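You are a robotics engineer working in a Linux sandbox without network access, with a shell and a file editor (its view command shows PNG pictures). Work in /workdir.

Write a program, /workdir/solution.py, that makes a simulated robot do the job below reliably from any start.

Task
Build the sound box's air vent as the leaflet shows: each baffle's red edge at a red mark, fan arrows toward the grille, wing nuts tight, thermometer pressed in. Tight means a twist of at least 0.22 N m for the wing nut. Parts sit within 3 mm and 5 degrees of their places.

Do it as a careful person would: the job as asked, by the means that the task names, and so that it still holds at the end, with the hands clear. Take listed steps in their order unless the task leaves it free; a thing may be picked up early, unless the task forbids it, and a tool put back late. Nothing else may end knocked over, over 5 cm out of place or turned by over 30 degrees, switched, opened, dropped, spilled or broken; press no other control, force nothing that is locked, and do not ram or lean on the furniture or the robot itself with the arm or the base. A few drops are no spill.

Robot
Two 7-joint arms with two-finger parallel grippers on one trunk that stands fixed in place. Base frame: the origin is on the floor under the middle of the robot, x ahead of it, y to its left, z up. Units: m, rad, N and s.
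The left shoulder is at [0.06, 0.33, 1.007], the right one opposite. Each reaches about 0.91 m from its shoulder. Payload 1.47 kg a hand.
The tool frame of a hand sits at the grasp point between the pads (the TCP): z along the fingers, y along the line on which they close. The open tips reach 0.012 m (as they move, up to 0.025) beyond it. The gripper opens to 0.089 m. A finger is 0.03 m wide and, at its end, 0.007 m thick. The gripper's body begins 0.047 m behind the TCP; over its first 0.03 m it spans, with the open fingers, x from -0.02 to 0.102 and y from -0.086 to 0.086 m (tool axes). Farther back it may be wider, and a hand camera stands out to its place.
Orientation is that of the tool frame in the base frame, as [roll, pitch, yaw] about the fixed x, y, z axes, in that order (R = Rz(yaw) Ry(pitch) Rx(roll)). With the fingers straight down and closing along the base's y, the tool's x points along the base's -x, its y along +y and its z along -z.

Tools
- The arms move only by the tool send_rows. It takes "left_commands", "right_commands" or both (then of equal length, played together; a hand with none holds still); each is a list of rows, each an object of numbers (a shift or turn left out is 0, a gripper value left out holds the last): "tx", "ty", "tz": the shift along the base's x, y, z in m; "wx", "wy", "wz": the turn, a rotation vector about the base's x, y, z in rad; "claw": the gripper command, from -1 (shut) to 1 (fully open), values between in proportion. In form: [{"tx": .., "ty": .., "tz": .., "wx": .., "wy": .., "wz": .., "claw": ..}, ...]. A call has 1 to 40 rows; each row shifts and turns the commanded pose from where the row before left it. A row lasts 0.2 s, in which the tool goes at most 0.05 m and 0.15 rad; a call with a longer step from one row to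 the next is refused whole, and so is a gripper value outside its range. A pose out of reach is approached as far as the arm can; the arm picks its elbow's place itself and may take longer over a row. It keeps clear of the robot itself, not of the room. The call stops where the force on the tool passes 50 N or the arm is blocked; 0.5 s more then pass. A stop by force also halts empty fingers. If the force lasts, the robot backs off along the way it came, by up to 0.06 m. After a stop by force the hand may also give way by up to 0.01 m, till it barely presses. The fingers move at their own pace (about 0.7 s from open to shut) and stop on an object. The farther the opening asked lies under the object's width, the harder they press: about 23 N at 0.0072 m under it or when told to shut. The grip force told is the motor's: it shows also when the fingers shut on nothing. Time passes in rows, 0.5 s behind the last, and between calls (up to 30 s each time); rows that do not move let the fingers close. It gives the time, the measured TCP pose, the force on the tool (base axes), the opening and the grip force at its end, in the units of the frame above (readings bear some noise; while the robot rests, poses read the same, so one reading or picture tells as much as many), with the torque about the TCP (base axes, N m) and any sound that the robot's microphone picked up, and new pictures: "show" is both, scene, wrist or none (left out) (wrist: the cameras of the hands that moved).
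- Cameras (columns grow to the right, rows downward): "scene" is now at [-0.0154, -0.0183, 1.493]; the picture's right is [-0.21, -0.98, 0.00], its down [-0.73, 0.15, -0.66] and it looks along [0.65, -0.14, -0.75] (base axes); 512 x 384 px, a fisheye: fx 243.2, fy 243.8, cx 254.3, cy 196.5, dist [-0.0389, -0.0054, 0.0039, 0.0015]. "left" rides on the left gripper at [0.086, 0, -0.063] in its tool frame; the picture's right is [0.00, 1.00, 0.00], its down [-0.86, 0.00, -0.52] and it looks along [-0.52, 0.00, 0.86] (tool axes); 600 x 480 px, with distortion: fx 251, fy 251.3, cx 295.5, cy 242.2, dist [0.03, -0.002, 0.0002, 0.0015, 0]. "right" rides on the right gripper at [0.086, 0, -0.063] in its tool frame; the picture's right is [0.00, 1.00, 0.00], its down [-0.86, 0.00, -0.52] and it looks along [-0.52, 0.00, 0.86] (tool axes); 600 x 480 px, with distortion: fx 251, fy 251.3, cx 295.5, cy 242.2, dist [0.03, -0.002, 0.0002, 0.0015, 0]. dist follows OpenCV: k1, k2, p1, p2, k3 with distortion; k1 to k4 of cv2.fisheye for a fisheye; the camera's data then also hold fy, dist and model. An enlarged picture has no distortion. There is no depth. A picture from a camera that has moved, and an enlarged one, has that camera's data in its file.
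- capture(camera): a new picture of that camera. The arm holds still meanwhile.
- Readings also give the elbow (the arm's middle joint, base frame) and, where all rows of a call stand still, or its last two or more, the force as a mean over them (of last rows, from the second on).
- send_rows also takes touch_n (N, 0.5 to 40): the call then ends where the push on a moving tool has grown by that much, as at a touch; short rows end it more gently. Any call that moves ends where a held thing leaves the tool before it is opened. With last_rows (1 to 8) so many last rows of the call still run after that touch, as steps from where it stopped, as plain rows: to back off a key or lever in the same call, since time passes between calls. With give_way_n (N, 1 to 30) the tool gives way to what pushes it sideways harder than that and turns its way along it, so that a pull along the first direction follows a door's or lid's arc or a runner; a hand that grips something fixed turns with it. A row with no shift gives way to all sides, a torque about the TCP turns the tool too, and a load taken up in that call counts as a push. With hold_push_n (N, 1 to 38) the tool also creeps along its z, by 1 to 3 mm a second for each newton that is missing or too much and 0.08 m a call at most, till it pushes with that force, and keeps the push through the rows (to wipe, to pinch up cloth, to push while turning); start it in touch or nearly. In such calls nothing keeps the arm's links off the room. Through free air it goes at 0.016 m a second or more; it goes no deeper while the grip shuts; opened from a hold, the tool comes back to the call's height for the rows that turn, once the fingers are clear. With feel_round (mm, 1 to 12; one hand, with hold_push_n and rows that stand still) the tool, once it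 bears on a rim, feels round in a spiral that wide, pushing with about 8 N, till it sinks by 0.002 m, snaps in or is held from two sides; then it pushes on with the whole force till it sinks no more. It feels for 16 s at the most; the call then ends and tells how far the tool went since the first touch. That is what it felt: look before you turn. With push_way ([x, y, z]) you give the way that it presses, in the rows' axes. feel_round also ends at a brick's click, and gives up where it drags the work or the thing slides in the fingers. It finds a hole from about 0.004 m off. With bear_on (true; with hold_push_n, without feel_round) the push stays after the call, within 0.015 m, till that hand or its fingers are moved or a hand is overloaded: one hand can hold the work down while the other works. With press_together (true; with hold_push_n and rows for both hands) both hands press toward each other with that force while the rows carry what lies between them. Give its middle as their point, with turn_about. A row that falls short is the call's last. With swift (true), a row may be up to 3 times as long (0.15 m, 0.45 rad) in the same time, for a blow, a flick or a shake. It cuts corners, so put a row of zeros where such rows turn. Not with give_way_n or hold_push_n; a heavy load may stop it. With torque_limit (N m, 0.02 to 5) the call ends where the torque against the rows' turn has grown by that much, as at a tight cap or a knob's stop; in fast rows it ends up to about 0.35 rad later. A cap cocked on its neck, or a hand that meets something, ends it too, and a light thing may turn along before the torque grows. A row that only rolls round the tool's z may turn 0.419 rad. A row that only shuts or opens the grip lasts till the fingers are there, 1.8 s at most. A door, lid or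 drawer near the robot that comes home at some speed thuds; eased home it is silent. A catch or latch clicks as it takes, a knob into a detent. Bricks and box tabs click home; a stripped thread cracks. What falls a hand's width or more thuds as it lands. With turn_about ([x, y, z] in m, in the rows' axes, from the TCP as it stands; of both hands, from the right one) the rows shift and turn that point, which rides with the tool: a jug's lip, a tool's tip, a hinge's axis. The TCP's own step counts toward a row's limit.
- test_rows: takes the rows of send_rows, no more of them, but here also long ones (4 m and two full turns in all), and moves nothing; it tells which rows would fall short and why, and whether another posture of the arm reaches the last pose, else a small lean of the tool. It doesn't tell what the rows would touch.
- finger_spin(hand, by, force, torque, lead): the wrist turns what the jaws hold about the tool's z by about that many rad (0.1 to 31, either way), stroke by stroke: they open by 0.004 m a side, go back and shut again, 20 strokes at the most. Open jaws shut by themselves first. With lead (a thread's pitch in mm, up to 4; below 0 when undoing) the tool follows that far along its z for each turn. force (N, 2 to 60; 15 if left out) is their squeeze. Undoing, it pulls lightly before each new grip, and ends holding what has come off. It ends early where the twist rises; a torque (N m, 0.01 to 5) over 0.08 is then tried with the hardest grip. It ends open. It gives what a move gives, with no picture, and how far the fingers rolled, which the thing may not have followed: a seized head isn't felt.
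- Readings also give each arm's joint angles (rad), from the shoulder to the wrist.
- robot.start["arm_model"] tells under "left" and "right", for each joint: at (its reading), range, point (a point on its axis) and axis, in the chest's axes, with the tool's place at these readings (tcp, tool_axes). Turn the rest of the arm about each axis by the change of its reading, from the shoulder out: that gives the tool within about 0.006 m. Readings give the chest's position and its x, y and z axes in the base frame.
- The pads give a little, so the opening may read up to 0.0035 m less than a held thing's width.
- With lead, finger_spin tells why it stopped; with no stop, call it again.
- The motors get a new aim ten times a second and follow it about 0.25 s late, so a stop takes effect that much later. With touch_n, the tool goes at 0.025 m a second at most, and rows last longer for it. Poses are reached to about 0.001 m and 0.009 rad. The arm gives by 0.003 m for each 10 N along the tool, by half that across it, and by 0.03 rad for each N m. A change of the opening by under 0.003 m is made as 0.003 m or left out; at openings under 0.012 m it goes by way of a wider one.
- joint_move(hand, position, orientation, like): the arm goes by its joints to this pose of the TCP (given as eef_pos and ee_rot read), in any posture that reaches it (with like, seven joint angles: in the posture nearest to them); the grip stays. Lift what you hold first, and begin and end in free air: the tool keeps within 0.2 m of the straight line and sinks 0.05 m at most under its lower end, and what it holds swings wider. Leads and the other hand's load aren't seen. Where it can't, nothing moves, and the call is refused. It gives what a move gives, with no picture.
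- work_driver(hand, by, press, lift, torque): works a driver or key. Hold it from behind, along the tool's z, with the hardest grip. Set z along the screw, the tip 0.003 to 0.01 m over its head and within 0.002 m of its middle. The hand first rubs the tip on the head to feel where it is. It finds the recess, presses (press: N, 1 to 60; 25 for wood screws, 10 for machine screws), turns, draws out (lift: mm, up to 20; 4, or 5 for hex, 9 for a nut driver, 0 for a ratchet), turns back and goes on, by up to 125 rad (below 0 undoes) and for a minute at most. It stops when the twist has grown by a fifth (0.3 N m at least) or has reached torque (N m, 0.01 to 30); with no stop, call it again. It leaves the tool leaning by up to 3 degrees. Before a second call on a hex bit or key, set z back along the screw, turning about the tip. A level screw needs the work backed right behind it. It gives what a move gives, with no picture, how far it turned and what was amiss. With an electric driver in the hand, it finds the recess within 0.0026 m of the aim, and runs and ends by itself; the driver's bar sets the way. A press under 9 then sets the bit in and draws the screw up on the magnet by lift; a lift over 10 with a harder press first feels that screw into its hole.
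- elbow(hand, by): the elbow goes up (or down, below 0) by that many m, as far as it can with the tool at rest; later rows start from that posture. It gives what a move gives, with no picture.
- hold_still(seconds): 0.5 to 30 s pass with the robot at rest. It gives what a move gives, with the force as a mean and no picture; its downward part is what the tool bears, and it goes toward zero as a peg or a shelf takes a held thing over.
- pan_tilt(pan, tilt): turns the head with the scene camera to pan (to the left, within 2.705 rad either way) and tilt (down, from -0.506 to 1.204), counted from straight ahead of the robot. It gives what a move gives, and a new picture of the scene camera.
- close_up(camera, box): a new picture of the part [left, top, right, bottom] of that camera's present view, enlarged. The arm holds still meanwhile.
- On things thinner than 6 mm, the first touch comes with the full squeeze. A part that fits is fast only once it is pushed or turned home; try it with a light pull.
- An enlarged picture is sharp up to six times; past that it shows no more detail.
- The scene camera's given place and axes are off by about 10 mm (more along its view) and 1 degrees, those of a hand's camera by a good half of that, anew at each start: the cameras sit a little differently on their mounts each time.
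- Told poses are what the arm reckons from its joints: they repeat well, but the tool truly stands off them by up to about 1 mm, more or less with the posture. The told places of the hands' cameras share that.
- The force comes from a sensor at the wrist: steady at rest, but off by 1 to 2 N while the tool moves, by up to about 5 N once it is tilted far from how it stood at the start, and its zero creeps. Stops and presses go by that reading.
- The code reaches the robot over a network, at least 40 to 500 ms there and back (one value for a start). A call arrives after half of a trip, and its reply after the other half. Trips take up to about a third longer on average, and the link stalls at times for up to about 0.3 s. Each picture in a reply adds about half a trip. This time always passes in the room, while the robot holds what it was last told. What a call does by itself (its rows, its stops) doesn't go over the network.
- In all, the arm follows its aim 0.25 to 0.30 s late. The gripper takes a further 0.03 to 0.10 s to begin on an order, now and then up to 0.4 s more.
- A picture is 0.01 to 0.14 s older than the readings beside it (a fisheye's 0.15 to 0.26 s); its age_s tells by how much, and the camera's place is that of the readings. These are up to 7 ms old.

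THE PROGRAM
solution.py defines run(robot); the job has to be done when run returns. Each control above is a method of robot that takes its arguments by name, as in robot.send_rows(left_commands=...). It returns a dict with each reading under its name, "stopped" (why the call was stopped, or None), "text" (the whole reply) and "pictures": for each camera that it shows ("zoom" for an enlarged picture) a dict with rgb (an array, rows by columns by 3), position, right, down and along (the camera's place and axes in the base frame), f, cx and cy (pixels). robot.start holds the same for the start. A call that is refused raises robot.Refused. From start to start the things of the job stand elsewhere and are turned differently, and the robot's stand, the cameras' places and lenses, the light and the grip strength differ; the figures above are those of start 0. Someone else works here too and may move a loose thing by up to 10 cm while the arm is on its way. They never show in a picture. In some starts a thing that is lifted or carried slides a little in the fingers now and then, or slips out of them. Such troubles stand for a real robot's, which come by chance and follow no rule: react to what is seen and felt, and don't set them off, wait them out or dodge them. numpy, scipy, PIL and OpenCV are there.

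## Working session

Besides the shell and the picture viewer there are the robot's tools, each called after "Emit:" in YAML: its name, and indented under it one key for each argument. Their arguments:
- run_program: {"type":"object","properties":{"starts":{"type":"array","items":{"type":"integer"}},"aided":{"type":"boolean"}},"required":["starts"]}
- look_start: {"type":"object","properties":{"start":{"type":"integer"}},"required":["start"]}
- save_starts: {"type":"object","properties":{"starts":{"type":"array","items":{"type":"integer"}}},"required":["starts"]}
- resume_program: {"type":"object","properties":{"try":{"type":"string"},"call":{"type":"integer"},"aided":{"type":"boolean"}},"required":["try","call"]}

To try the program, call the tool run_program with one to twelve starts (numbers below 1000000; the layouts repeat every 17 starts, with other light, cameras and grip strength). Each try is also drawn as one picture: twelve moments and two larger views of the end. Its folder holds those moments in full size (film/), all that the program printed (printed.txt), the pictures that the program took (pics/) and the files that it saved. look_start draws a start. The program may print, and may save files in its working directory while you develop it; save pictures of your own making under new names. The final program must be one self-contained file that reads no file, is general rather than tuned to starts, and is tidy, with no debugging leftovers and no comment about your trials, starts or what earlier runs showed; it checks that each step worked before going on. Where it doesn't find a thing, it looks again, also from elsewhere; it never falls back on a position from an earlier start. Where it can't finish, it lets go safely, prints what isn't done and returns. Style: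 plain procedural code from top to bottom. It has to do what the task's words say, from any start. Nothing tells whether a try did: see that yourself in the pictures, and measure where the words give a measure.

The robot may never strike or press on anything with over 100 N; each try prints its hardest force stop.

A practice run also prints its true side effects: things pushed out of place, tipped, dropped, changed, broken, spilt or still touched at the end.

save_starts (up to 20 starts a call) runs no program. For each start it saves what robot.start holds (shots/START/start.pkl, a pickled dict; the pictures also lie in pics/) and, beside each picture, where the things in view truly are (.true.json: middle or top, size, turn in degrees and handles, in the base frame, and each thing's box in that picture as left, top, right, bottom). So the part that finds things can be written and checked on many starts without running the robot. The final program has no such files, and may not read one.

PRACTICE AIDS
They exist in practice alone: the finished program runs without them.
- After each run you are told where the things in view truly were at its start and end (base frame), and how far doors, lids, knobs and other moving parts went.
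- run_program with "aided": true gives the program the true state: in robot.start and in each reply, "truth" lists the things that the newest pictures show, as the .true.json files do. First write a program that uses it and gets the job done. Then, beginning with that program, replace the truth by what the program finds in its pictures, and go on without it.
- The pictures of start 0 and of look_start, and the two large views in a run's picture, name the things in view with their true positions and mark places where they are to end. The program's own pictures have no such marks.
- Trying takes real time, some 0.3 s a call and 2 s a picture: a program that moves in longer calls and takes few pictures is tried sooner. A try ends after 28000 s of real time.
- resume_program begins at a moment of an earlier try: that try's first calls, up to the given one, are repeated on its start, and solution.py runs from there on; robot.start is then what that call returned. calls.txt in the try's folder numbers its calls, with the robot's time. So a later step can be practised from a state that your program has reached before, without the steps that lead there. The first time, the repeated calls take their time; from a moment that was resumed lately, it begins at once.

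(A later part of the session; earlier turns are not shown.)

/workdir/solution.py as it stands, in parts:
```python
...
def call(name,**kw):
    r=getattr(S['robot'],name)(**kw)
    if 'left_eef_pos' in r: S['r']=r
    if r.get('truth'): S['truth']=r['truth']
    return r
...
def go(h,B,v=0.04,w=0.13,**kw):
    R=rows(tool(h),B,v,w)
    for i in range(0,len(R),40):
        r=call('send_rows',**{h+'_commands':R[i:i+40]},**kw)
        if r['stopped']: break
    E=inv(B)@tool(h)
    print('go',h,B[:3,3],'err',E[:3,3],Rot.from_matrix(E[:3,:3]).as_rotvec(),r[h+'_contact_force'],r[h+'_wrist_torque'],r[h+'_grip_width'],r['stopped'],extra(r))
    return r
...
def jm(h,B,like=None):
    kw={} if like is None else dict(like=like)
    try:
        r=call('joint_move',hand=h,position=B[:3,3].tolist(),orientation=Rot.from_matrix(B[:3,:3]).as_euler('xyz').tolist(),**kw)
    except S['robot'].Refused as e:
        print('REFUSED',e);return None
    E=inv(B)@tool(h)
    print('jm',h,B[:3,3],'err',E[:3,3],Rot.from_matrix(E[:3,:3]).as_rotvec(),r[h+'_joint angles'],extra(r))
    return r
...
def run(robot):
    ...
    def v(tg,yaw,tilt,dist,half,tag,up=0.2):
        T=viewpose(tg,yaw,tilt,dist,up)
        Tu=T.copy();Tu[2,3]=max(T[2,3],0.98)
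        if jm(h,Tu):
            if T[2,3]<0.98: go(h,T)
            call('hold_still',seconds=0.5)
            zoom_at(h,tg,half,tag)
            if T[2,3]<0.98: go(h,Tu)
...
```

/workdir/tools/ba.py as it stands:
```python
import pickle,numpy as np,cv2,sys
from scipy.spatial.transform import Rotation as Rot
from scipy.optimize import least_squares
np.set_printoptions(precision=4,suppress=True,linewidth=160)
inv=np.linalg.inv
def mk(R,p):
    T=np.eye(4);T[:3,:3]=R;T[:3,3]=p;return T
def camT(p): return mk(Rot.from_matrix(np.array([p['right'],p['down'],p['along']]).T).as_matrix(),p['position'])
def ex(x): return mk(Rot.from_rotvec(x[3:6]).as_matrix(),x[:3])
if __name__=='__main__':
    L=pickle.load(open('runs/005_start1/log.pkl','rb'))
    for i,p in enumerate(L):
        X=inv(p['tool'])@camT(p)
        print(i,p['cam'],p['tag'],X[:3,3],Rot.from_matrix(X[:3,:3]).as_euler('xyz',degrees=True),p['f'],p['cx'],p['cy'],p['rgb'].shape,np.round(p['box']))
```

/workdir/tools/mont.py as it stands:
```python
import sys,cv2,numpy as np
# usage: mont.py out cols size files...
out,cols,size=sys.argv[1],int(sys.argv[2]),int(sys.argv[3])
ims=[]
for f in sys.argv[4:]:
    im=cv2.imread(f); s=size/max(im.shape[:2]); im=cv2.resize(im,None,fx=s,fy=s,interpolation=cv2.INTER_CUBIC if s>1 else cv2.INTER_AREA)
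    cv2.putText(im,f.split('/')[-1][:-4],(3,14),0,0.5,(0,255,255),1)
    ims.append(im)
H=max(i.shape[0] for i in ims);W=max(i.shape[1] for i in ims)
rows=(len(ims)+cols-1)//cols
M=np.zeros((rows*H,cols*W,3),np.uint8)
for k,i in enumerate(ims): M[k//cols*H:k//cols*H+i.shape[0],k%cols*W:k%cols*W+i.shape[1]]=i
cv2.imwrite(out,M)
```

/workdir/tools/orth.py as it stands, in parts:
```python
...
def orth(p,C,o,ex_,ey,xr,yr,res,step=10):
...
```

View /workdir/pics/m.png

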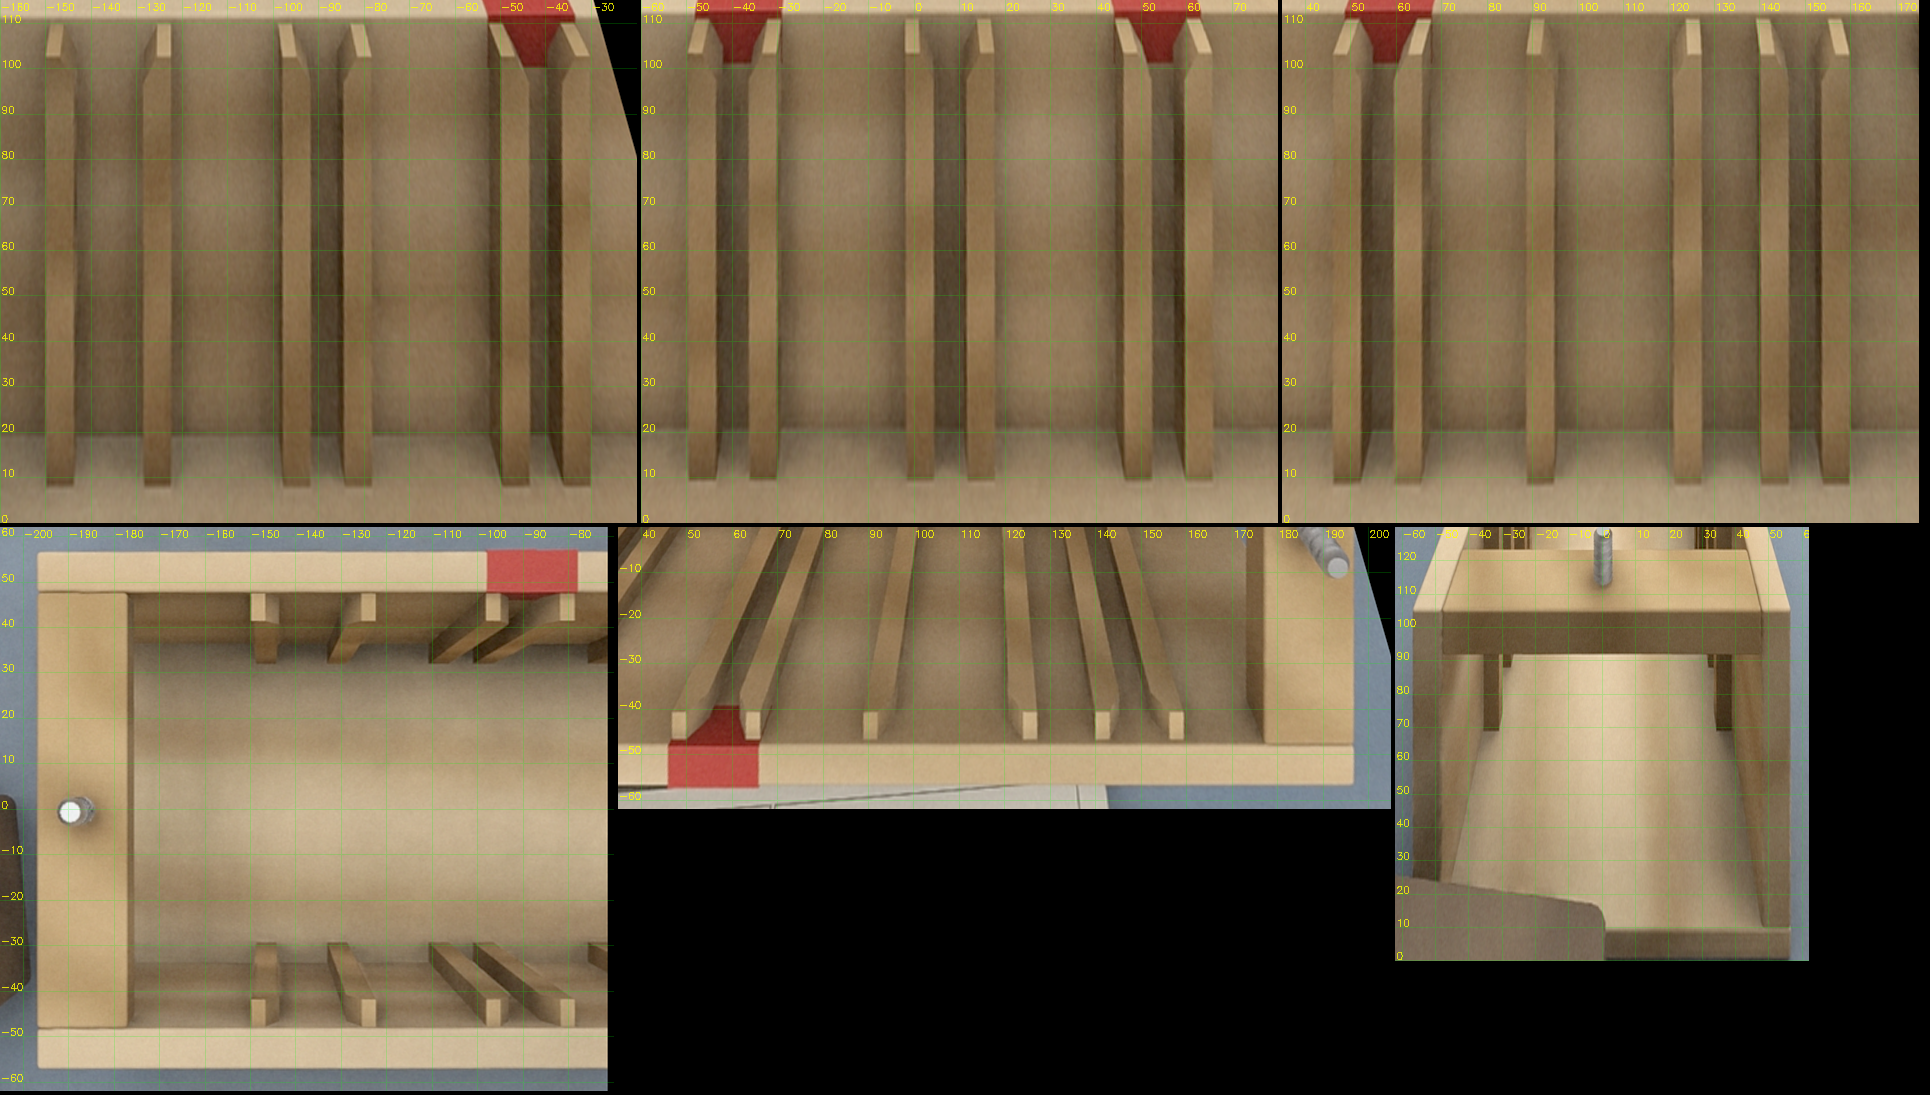

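View /workdir/pics/m2.png

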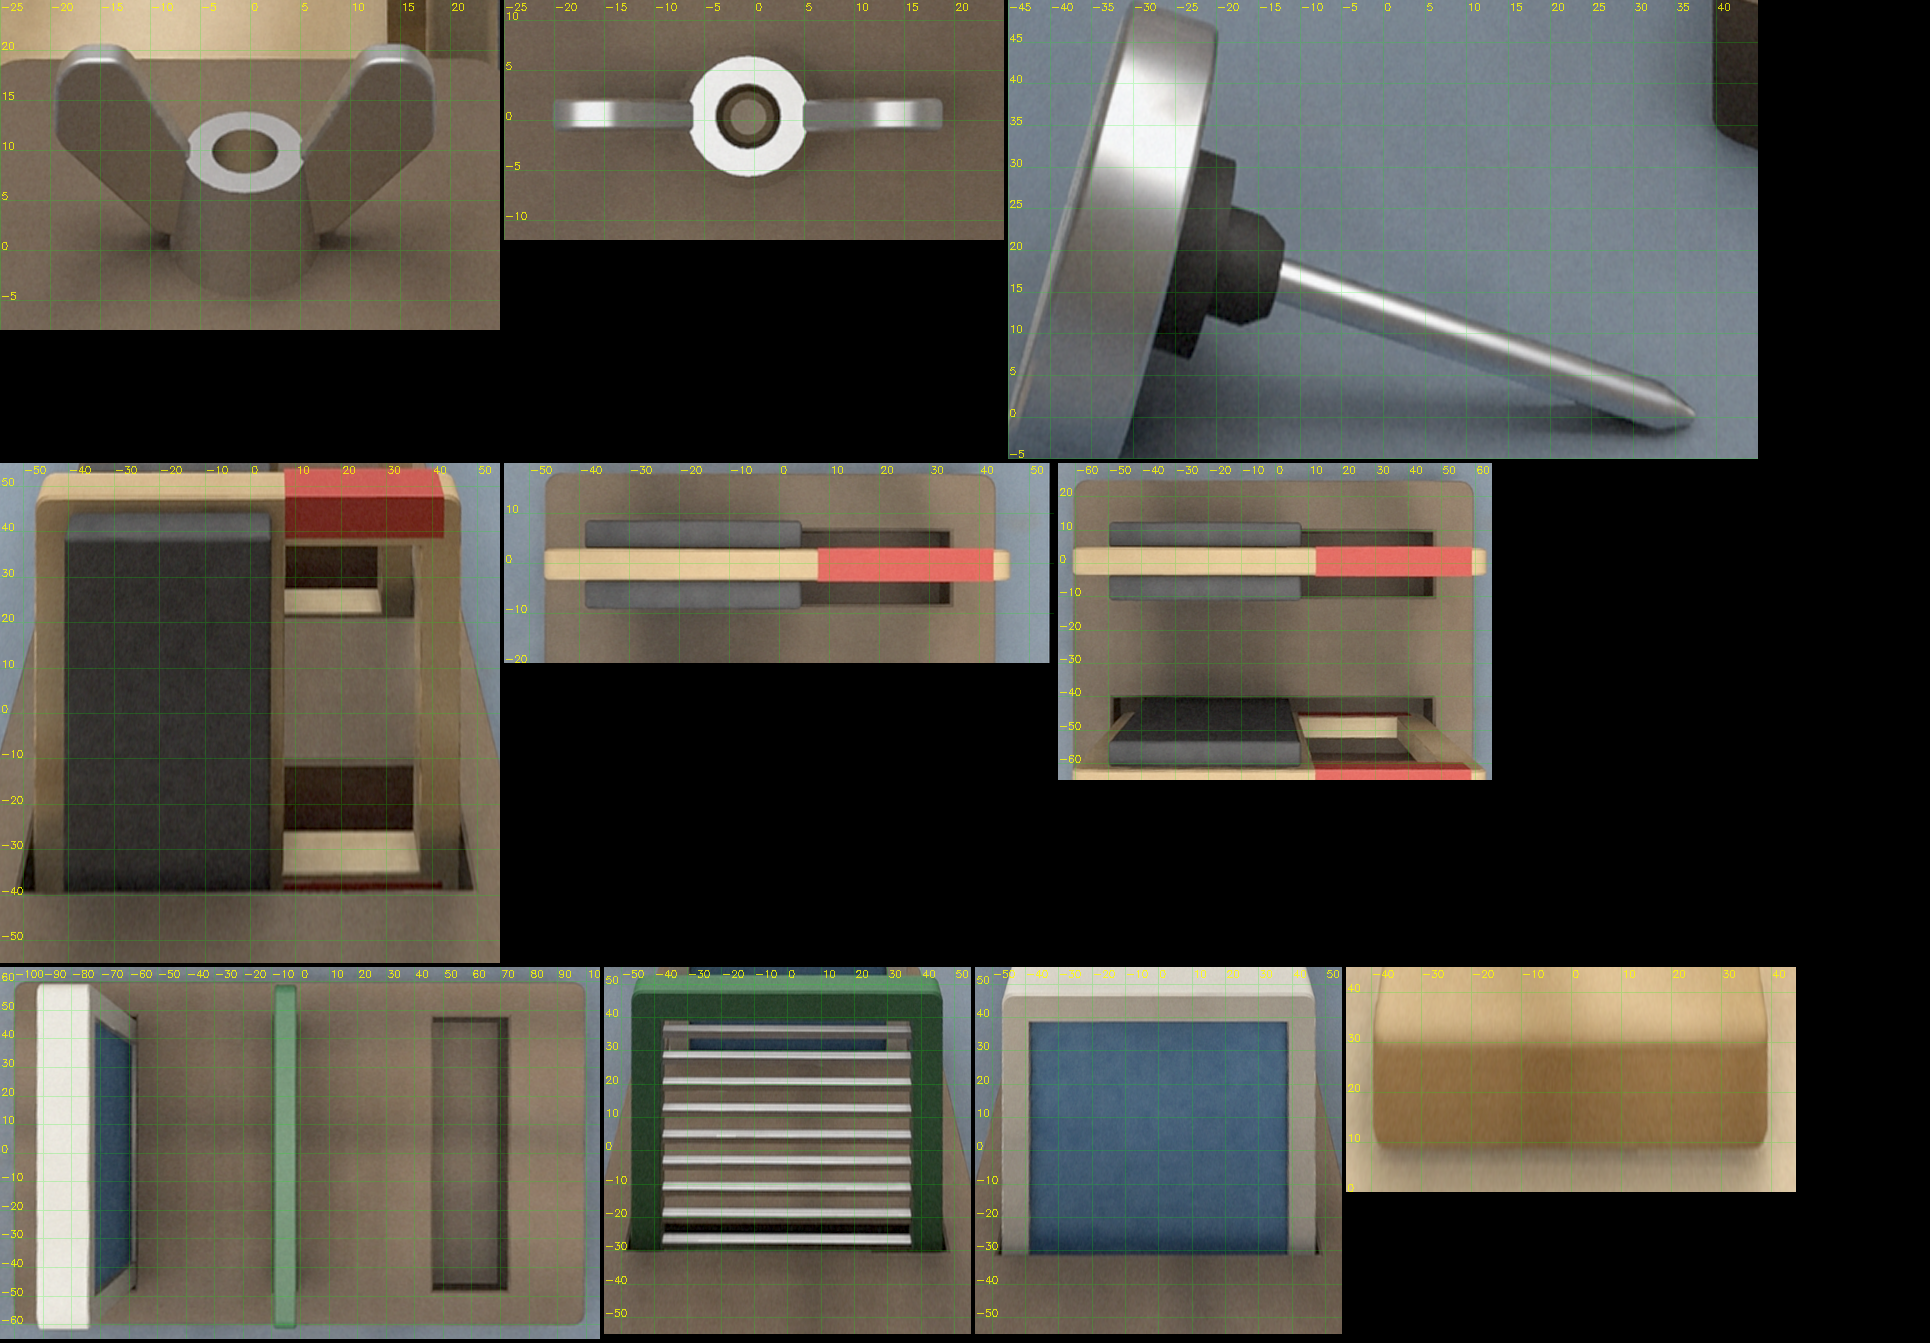

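View /workdir/pics/m3.png

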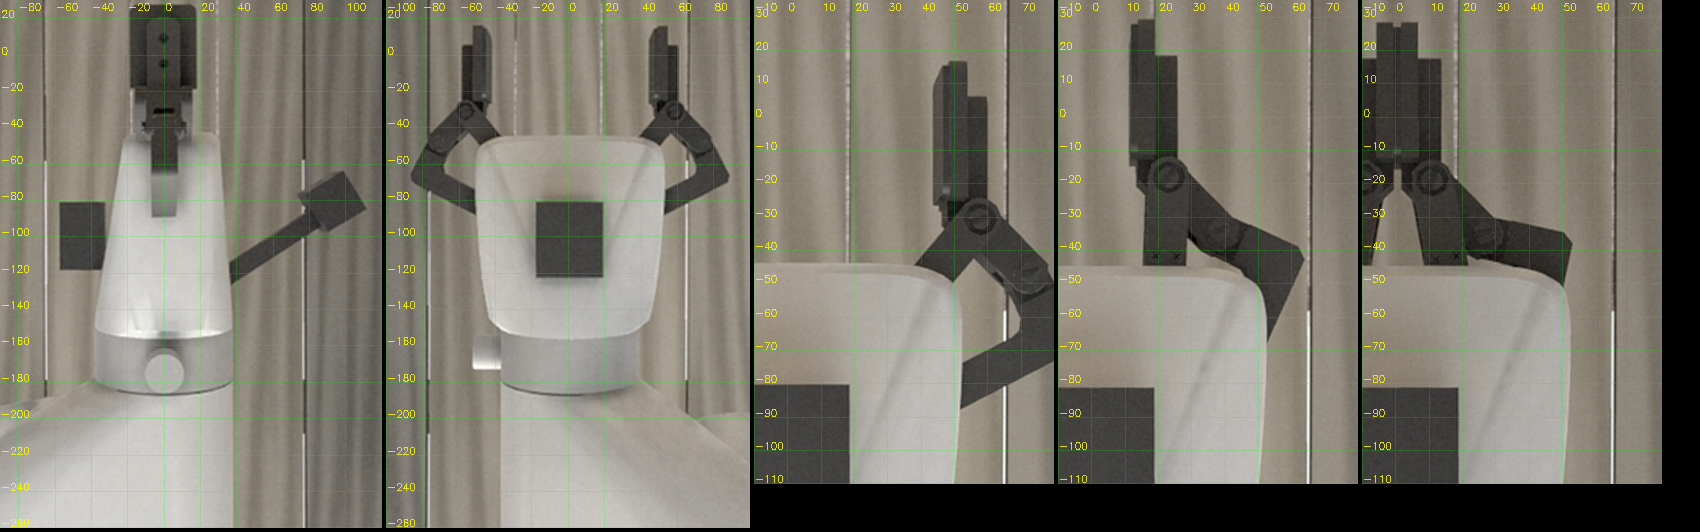

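```bash
cd /workdir
cat > dev/p1_arm.py <<'E'
"""Builds the sound box's air vent as its leaflet shows."""
import itertools

import cv2
import numpy as np
from scipy.spatial.transform import Rotation

MM = 0.001
TABLE = 0.73
UP = np.array([0.0, 0.0, 1.0])
HANDS = ("right", "left")
OTHER = {"left": "right", "right": "left"}
SIDE = {"left": 1.0, "right": -1.0}

NOW = {}      # the robot and its newest readings
MOUNT = {}    # camera -> its pose on what carries it
PLACE = {}    # thing -> its pose in the base frame
HELD = {}     # hand -> (thing, its pose in the tool frame)


class Trouble(Exception):
    """A step did not work."""


# ---------------------------------------------------------------- poses

def unit(v):
    v = np.asarray(v, float)
    return v / np.maximum(np.linalg.norm(v, axis=-1, keepdims=True), 1e-12)


def shift(x=0.0, y=0.0, z=0.0):
    """Pure shifts as 4x4 poses; arrays give stacks of poses."""
    p = np.stack(np.broadcast_arrays(x, y, z), -1)
    T = np.tile(np.eye(4), p.shape[:-1] + (1, 1))
    T[..., :3, 3] = p
    return T


def turn(axis, degrees):
    """Pure turns about "x", "y" or "z" as 4x4 poses."""
    a = np.radians(degrees)
    i, j = {"x": (1, 2), "y": (2, 0), "z": (0, 1)}[axis]
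    T = np.tile(np.eye(4), np.shape(a) + (1, 1))
    T[..., i, i] = T[..., j, j] = np.cos(a)
    T[..., j, i] = np.sin(a)
    T[..., i, j] = -np.sin(a)
    return T


def inverse(T):
    out = np.zeros_like(T)
    out[..., :3, :3] = np.swapaxes(T[..., :3, :3], -1, -2)
    out[..., :3, 3:] = -out[..., :3, :3] @ T[..., :3, 3:]
    out[..., 3, 3] = 1.0
    return out


def carry(T, points):
    """Points (n, 3) taken through one pose or a stack of poses."""
    return points @ np.swapaxes(T[..., :3, :3], -1, -2) + T[..., None, :3, 3]


def combine(*stacks):
    """All products of one pose out of each stack."""
    out = np.eye(4)[None]
    for stack in stacks:
        out = (out[:, None] @ np.reshape(stack, (1, -1, 4, 4))).reshape(-1, 4, 4)
    return out


def nudge(T, step):
    """T shifted by step[:3] and turned about its own origin by the rotation vector step[3:]."""
    step = np.asarray(step, float)
    out = np.tile(T, step.shape[:-1] + (1, 1))
    out[..., :3, :3] = Rotation.from_rotvec(step[..., 3:]).as_matrix() @ T[:3, :3]
    out[..., :3, 3] += step[..., :3]
    return out


def between(A, B):
    """The step that nudges A onto B."""
    return np.r_[B[:3, 3] - A[:3, 3], Rotation.from_matrix(B[:3, :3] @ A[:3, :3].T).as_rotvec()]


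def apart(A, B, lever=0.05):
    """How far two poses differ, with their turn counted at the end of a lever."""
    step = between(A, B)
    return np.linalg.norm(step[:3]) + lever * np.linalg.norm(step[3:])


def heading(v):
    return np.degrees(np.arctan2(v[1], v[0]))


# ---------------------------------------------------------------- the robot's calls

def call(control, **arguments):
    reply = getattr(NOW["robot"], control)(**arguments)
    NOW.update(reply)
    return reply


def tool(hand):
    T = shift(*NOW[hand + "_eef_pos"])
    T[:3, :3] = Rotation.from_euler("xyz", NOW[hand + "_ee_rot"]).as_matrix()
    return T


def joints(hand):
    return np.array(NOW[hand + "_joint angles"], float)


def opening(hand):
    return NOW[hand + "_grip_width"]


def force(hand):
    return np.array(NOW[hand + "_contact_force"], float)


def rest():
    call("hold_still", seconds=0.5)


def send(hand, rows, **options):
    return call("send_rows", **{hand + "_commands": rows}, **options)


def rows_for(step, stride=0.03, swing=0.12):
    count = int(max(1, np.ceil(np.linalg.norm(step[:3]) / stride), np.ceil(np.linalg.norm(step[3:]) / swing)))
    count = min(count, 38)
    return [dict(zip(("tx", "ty", "tz", "wx", "wy", "wz"), (np.asarray(step) / count).tolist()))] * count


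def glide(hand, goal, stride=0.03, **options):
    """Goes straight to a pose. Tells whether nothing stopped the hand."""
    return not send(hand, rows_for(between(tool(hand), goal), stride) + [{"tx": 0.0}], **options)["stopped"]


def settle(hand, goal, lever=0.1):
    """Goes to a pose in free air and takes out what the arm fell short by."""
    for _ in range(4):
        if apart(tool(hand), goal, lever) < 0.6 * MM:
            break
        if not glide(hand, goal):
            raise Trouble("the %s hand was stopped: %s" % (hand, NOW["stopped"]))
    if apart(tool(hand), goal, lever) > 3 * MM:
        raise Trouble("the %s hand does not reach its pose" % hand)


def jaws(hand, width):
    send(hand, [{"claw": float(np.clip(width / 0.0444 - 1.0, -1.0, 1.0))}])


# ---------------------------------------------------------------- the arms' kinematics

UPPER_ARM = np.array([0.0525, 0.0, 0.293])
FOREARM = np.array([-0.0775, 0.0, 0.3425])
WRIST_TO_TOOL = np.array([-0.076, 0.0, 0.2468])
JOINT_LOW = np.array([-3.054, -2.024, -3.054, -0.052, -3.054, -1.658, -3.054])
JOINT_HIGH = np.array([3.054, 2.059, 3.054, 3.159, 3.054, 3.106, 3.054])
STRETCH = 0.646


def shoulder(hand):
    return np.array([0.06, 0.33 * SIDE[hand], 1.007])


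def joint_signs(hand):
    return np.where(np.arange(7) % 2 == 0, -SIDE[hand], 1.0)


def forward(hand, q):
    """The tool's poses for postures (n, 7), and balls (centres, radii) that cover the arm."""
    q = np.degrees(np.atleast_2d(q) * joint_signs(hand)).T
    upper = shift(*shoulder(hand)) @ turn("z", q[0]) @ turn("y", q[1]) @ turn("z", q[2])
    fore = upper @ shift(*UPPER_ARM) @ turn("y", q[3])
    wrist = fore @ shift(*FOREARM) @ turn("z", q[4]) @ turn("y", q[5])
    T = wrist @ shift(*WRIST_TO_TOOL) @ turn("z", q[6] + 180.0)
    centres = np.concatenate([
        carry(upper, np.array([[0, 0, 0.17], UPPER_ARM])),
        carry(fore, np.array([[-0.07, 0, 0.08], [-0.0775, 0, 0.16], [-0.0775, 0, 0.25], FOREARM])),
        carry(wrist, np.array([[-0.07, 0, 0.01], [-0.076, 0, 0.06]]))], 1)
    return T, centres, np.array([0.07, 0.085, 0.06, 0.055, 0.06, 0.07, 0.055, 0.048])


def stretch_needed(hand, T):
    """The least distance from shoulder to wrist with which tool poses can be taken."""
    axis = T[..., :3, 2]
    line = T[..., :3, 3] - WRIST_TO_TOOL[2] * axis - shoulder(hand)
    along = np.sum(line * axis, -1)
    across = np.linalg.norm(line - along[..., None] * axis, axis=-1)
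    return np.hypot(along, across + WRIST_TO_TOOL[0])


def postures(hand, T):
    """All postures that give a tool pose, found for a fine series of last joint angles."""
    q7 = np.radians(np.arange(-168.0, 168.1, 2.0))
    wrist = T @ turn("z", -180.0 - np.degrees(q7)) @ shift(*-WRIST_TO_TOOL)
    line = wrist[:, :3, 3] - shoulder(hand)
    span = np.linalg.norm(line, axis=1)
    a, b = np.linalg.norm(UPPER_ARM), np.linalg.norm(FOREARM)
    straight = np.arctan2(UPPER_ARM[0], UPPER_ARM[2]) - np.arctan2(FOREARM[0], FOREARM[2])
    q4 = straight + np.arccos(np.clip((span ** 2 - a * a - b * b) / (2 * a * b), -1, 1))
    unbend = turn("y", -np.degrees(q4))[:, :3, :3]
    local = unit(unbend @ UPPER_ARM + FOREARM)
    line = unit(line)
    hinge = wrist[:, :3, 1]
    lean = np.sum(hinge * line, 1)
    first = unit(hinge - lean[:, None] * line)
    share = -local[:, 2] * lean / np.sqrt(np.maximum(1 - lean ** 2, 1e-9))
    left_over = local[:, 0] ** 2 - share ** 2
    found = []
    for branch, flip in itertools.product((1, -1), (1, -1)):
        z = (local[:, 2:] * line + share[:, None] * first
             + branch * np.sqrt(np.maximum(left_over, 0))[:, None] * np.cross(line, first))
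        x = (line - local[:, 2:] * z) / local[:, :1]
        fore = np.stack([x, np.cross(z, x), z], 2)
        U = fore @ unbend
        W = np.swapaxes(fore, 1, 2) @ wrist[:, :3, :3]
        q = np.stack([np.arctan2(flip * U[:, 1, 2], flip * U[:, 0, 2]), flip * np.arccos(np.clip(U[:, 2, 2], -1, 1)),
                      np.arctan2(flip * U[:, 2, 1], -flip * U[:, 2, 0]), q4, np.arctan2(-W[:, 0, 1], W[:, 1, 1]),
                      np.arctan2(-W[:, 2, 0], W[:, 2, 2]), q7], 1) * joint_signs(hand)
        fine = (left_over > 0) & (span < STRETCH) & (span > 0.2) & (np.abs(q[:, 0]) < 2.0)
        found.append(q[fine & np.all((q > JOINT_LOW + 0.1) & (q < JOINT_HIGH - 0.1), 1)])
    return np.concatenate(found)


def strain(q):
    """How awkward postures are: twisted, or near the ends of the joints."""
    room = np.minimum(q - JOINT_LOW, JOINT_HIGH - q)
    return (0.5 * q[..., 2] ** 2 + 0.12 * q[..., 4] ** 2 + 4.0 * np.sum(np.maximum(0.5 - room, 0) ** 2, -1)
            + 2.0 * np.maximum(-0.8 - q[..., 5], 0))


def posture_for(hand, poses, near=None):
    """The easiest posture for the first pose from which the others are near, and its strain; else None."""
    q = postures(hand, poses[0])
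    cost = strain(q)
    if near is not None:
        cost = cost + 0.1 * np.abs(q - near).sum(1)
    for T in poses[1:]:
        onward = postures(hand, T)
        if not len(q) or not len(onward):
            return None
        jump = np.abs(q[:, None] - onward[None]).max(2)
        cost = cost + np.where(jump < 0.9, jump + strain(onward), np.inf).min(1) / (len(poses) - 1)
    order = np.argsort(cost)[:12]
    order = order[np.isfinite(cost[order])]
    if not len(order):
        return None
    _, centres, radii = forward(hand, q[order])
    order = order[clearance(centres, radii) > 0.01]
    return (q[order[0]], cost[order[0]]) if len(order) else None


# ---------------------------------------------------------------- keeping clear

def fingertip(width):
    """How far the fingers reach beyond the TCP at an opening."""
    return np.sqrt(0.05 ** 2 - (width / 2 - 0.0105) ** 2) - 0.025


def hand_balls(width):
    """Balls (centres, radii) in the tool frame that cover fingers, gripper and camera."""
    half, tip = width / 2 / MM, fingertip(width) / MM
    balls = [(94, 0, -79, 19), (70, 0, -98, 9), (50, 0, -111, 9), (-42, 0, -100, 27),
             (0, 0, -135, 44), (0, 0, -170, 50)]
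    for s in (1, -1):
        balls += [(x, s * (half + 3.5), tip - z, 3.5) for x in (-11.5, -4, 4, 11.5) for z in (3.5, 11, 19, 27, 35)]
        balls += [(x, s * (half + 7), tip - z, 6) for x in (-4, 4) for z in (16, 28)]
        balls += [(x, s * (half + 9), tip - 44, 8) for x in (-7, 7)]
        balls += [(0, s * (half + 22), tip - 60, 13), (0, s * (0.75 * half + 41), -44 - 0.5 * half, 12)]
        balls += [(0, s * y, z, r) for y, z, r in ((10, -45, 15), (11, -66, 24), (32, -66, 24), (22, -100, 32))]
    balls = np.array(balls) * MM
    return balls[:, :3], balls[:, 3]


def clearance(centres, radii, skip=()):
    """For each set of balls (k, n, 3): the least gap to the table and to the things on it."""
    gap = np.full(len(centres), 1.0) if "table" in skip else (centres[..., 2] - radii).min(1) - TABLE
    carried = [name for name, _ in HELD.values()]
    for name, T in PLACE.items():
        if name not in skip and name not in carried:
            gap = np.minimum(gap, gap_to(name, T, centres, radii))
    return gap


def gap_to(name, T, centres, radii):
    solids = shape(name)["solids"]
    local = (centres - T[:3, 3]) @ T[:3, :3]
    gap = box_distance(local, solids[:, 0].min(0), solids[:, 1].max(0)) - radii
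    close = gap < 0.03
    if len(solids) > 1 and close.any():
        exact = box_distance(local[close][:, None], solids[:, 0], solids[:, 1]).min(1)
        gap[close] = exact - np.broadcast_to(radii, gap.shape)[close]
    return gap.min(1)


def box_distance(points, low, high):
    over = np.maximum(low - points, points - high)
    return np.linalg.norm(np.maximum(over, 0), axis=-1) + np.minimum(over.max(-1), 0)


def arm_balls(hand, q):
    """Balls that cover arm, hand and load in each of the postures."""
    T, centres, radii = forward(hand, q)
    points, sizes = hand_balls(opening(hand))
    if hand in HELD:
        name, grip = HELD[hand]
        load = carry(grip, shape(name)["hull"])
        points, sizes = np.r_[points, load], np.r_[sizes, np.full(len(load), 2 * MM)]
    return np.concatenate([centres, carry(T, points)], 1), np.r_[radii, sizes]


def arms_gap(hand, q, other_q):
    centres, radii = arm_balls(hand, q)
    others, sizes = arm_balls(OTHER[hand], other_q)
    return np.array([(np.linalg.norm(c[:, None] - others[0], axis=2) - radii[:, None] - sizes).min() for c in centres])


def way_is_free(hand, start, end):
    """Whether the straight way in the joints keeps clear, or at least as clear as its ends."""
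    count = int(np.abs(end - start).max() / 0.06) + 8
    q = np.linspace(start, end, count)
    gap = np.minimum(clearance(*arm_balls(hand, q)), arms_gap(hand, q, joints(OTHER[hand])))
    tcp = forward(hand, q)[0][:, :3, 3]
    wanted = np.minimum(gap[0] + 0.1 * np.linalg.norm(tcp - tcp[0], axis=1),
                        gap[-1] + 0.1 * np.linalg.norm(tcp - tcp[-1], axis=1))
    return bool(np.all(gap > np.minimum(wanted - 3 * MM, 0.025)))


def swing(hand, end):
    """Follows the straight way in the joints, in pieces that bow only a little."""
    start = joints(hand)
    T = forward(hand, np.linspace(start, end, 13))[0]
    bow = T[:, :3, 3] - np.linspace(T[0, :3, 3], T[-1, :3, 3], 13)
    if np.linalg.norm(bow, axis=1).max() > 0.1 or bow[:, 2].min() < -0.03:
        swing(hand, (start + end) / 2)
        swing(hand, end)
        return
    try:
        reply = call("joint_move", hand=hand, position=T[-1, :3, 3].tolist(), like=end.tolist(),
                     orientation=Rotation.from_matrix(T[-1, :3, :3]).as_euler("xyz").tolist())
    except NOW["robot"].Refused as refusal:
        raise Trouble("the %s arm found no way: %s" % (hand, refusal))
    if reply["stopped"]:
        raise Trouble("the %s arm was stopped: %s" % (hand, reply["stopped"]))


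def drawn_back(hand, q, height):
    """A posture like q with the tool higher up and, where need be, nearer to the shoulder."""
    T = forward(hand, q)[0][0]
    inward = unit((shoulder(hand) - T[:3, 3]) * [1, 1, 0])
    for back in (0.0, 0.02, 0.05, 0.1, 0.15):
        options = postures(hand, shift(*(height * UP + back * inward)) @ T)
        if len(options):
            return options[np.argmin(np.abs(options - q).sum(1))]
    return q


def travel(hand, end):
    """Takes the arm to a posture through free air."""
    start = joints(hand)
    if np.abs(start - end).max() < 0.01:
        return
    for first, last in ((0, 0), (0.06, 0), (0, 0.06), (0.06, 0.06), (0.14, 0.14), (0.25, 0.25)):
        way = [start] + [drawn_back(hand, q, rise) for q, rise in ((start, first), (end, last)) if rise] + [end]
        if all(way_is_free(hand, a, b) for a, b in zip(way, way[1:])):
            for q in way[1:]:
                swing(hand, q)
            rest()
            return
    raise Trouble("no free way for the %s arm" % hand)


def pointing_down(yaw):
    """The tool pointing down, with its camera on the side that yaw names."""
    return turn("z", yaw) @ turn("x", 180.0)


def park(hand):
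    """Takes the arm to its own side, out of the head camera's view and of the other arm's way."""
    q = postures(hand, shift(0.25, 0.63 * SIDE[hand], 1.08) @ pointing_down(58.0 * SIDE[hand]))
    travel(hand, q[np.argmin(strain(q))])


E
cat > tools/t1.py <<'E'
import time
exec(open('dev/p1_arm.py').read())
np.set_printoptions(precision=3,suppress=True,linewidth=160)
import pickle
d=pickle.load(open('shots/0/start.pkl','rb'));NOW.update(d)
for h in HANDS:
    print(between(forward(h,joints(h))[0][0],tool(h)))
    t=time.time();q=postures(h,tool(h));print(time.time()-t,len(q),max(apart(T,tool(h)) for T in forward(h,q)[0]),q[np.argmin(abs(q-joints(h)).sum(1))],joints(h))
    print(posture_for(h,[shift(0.25, 0.63 * SIDE[h], 1.08) @ pointing_down(58.0 * SIDE[h])]))
E
python3 tools/t1.py
```

```text
[ 0.    -0.    -0.    -0.001  0.001 -0.002]
0.0018863677978515625 140 6.903010751490949e-16 [ 1.092 -0.557 -0.428  2.129 -0.221  1.529 -2.409] [ 1.098 -0.559 -0.431  2.129 -0.223  1.529 -2.407]
(array([-1.025, -0.417,  0.015,  2.123,  0.006,  1.436,  0.   ]), np.float64(0.00011476917002673168))
[ 0.     0.     0.    -0.001 -0.    -0.001]
0.0022287368774414062 131 7.3453337984556185e-16 [ 0.709 -0.327 -0.293  2.133 -0.096  1.323 -2.688] [ 0.677 -0.323 -0.265  2.133 -0.087  1.323 -2.695]
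(array([-1.025, -0.417,  0.015,  2.123,  0.006,  1.436, -0.   ]), np.float64(0.00011476917002671085))
```

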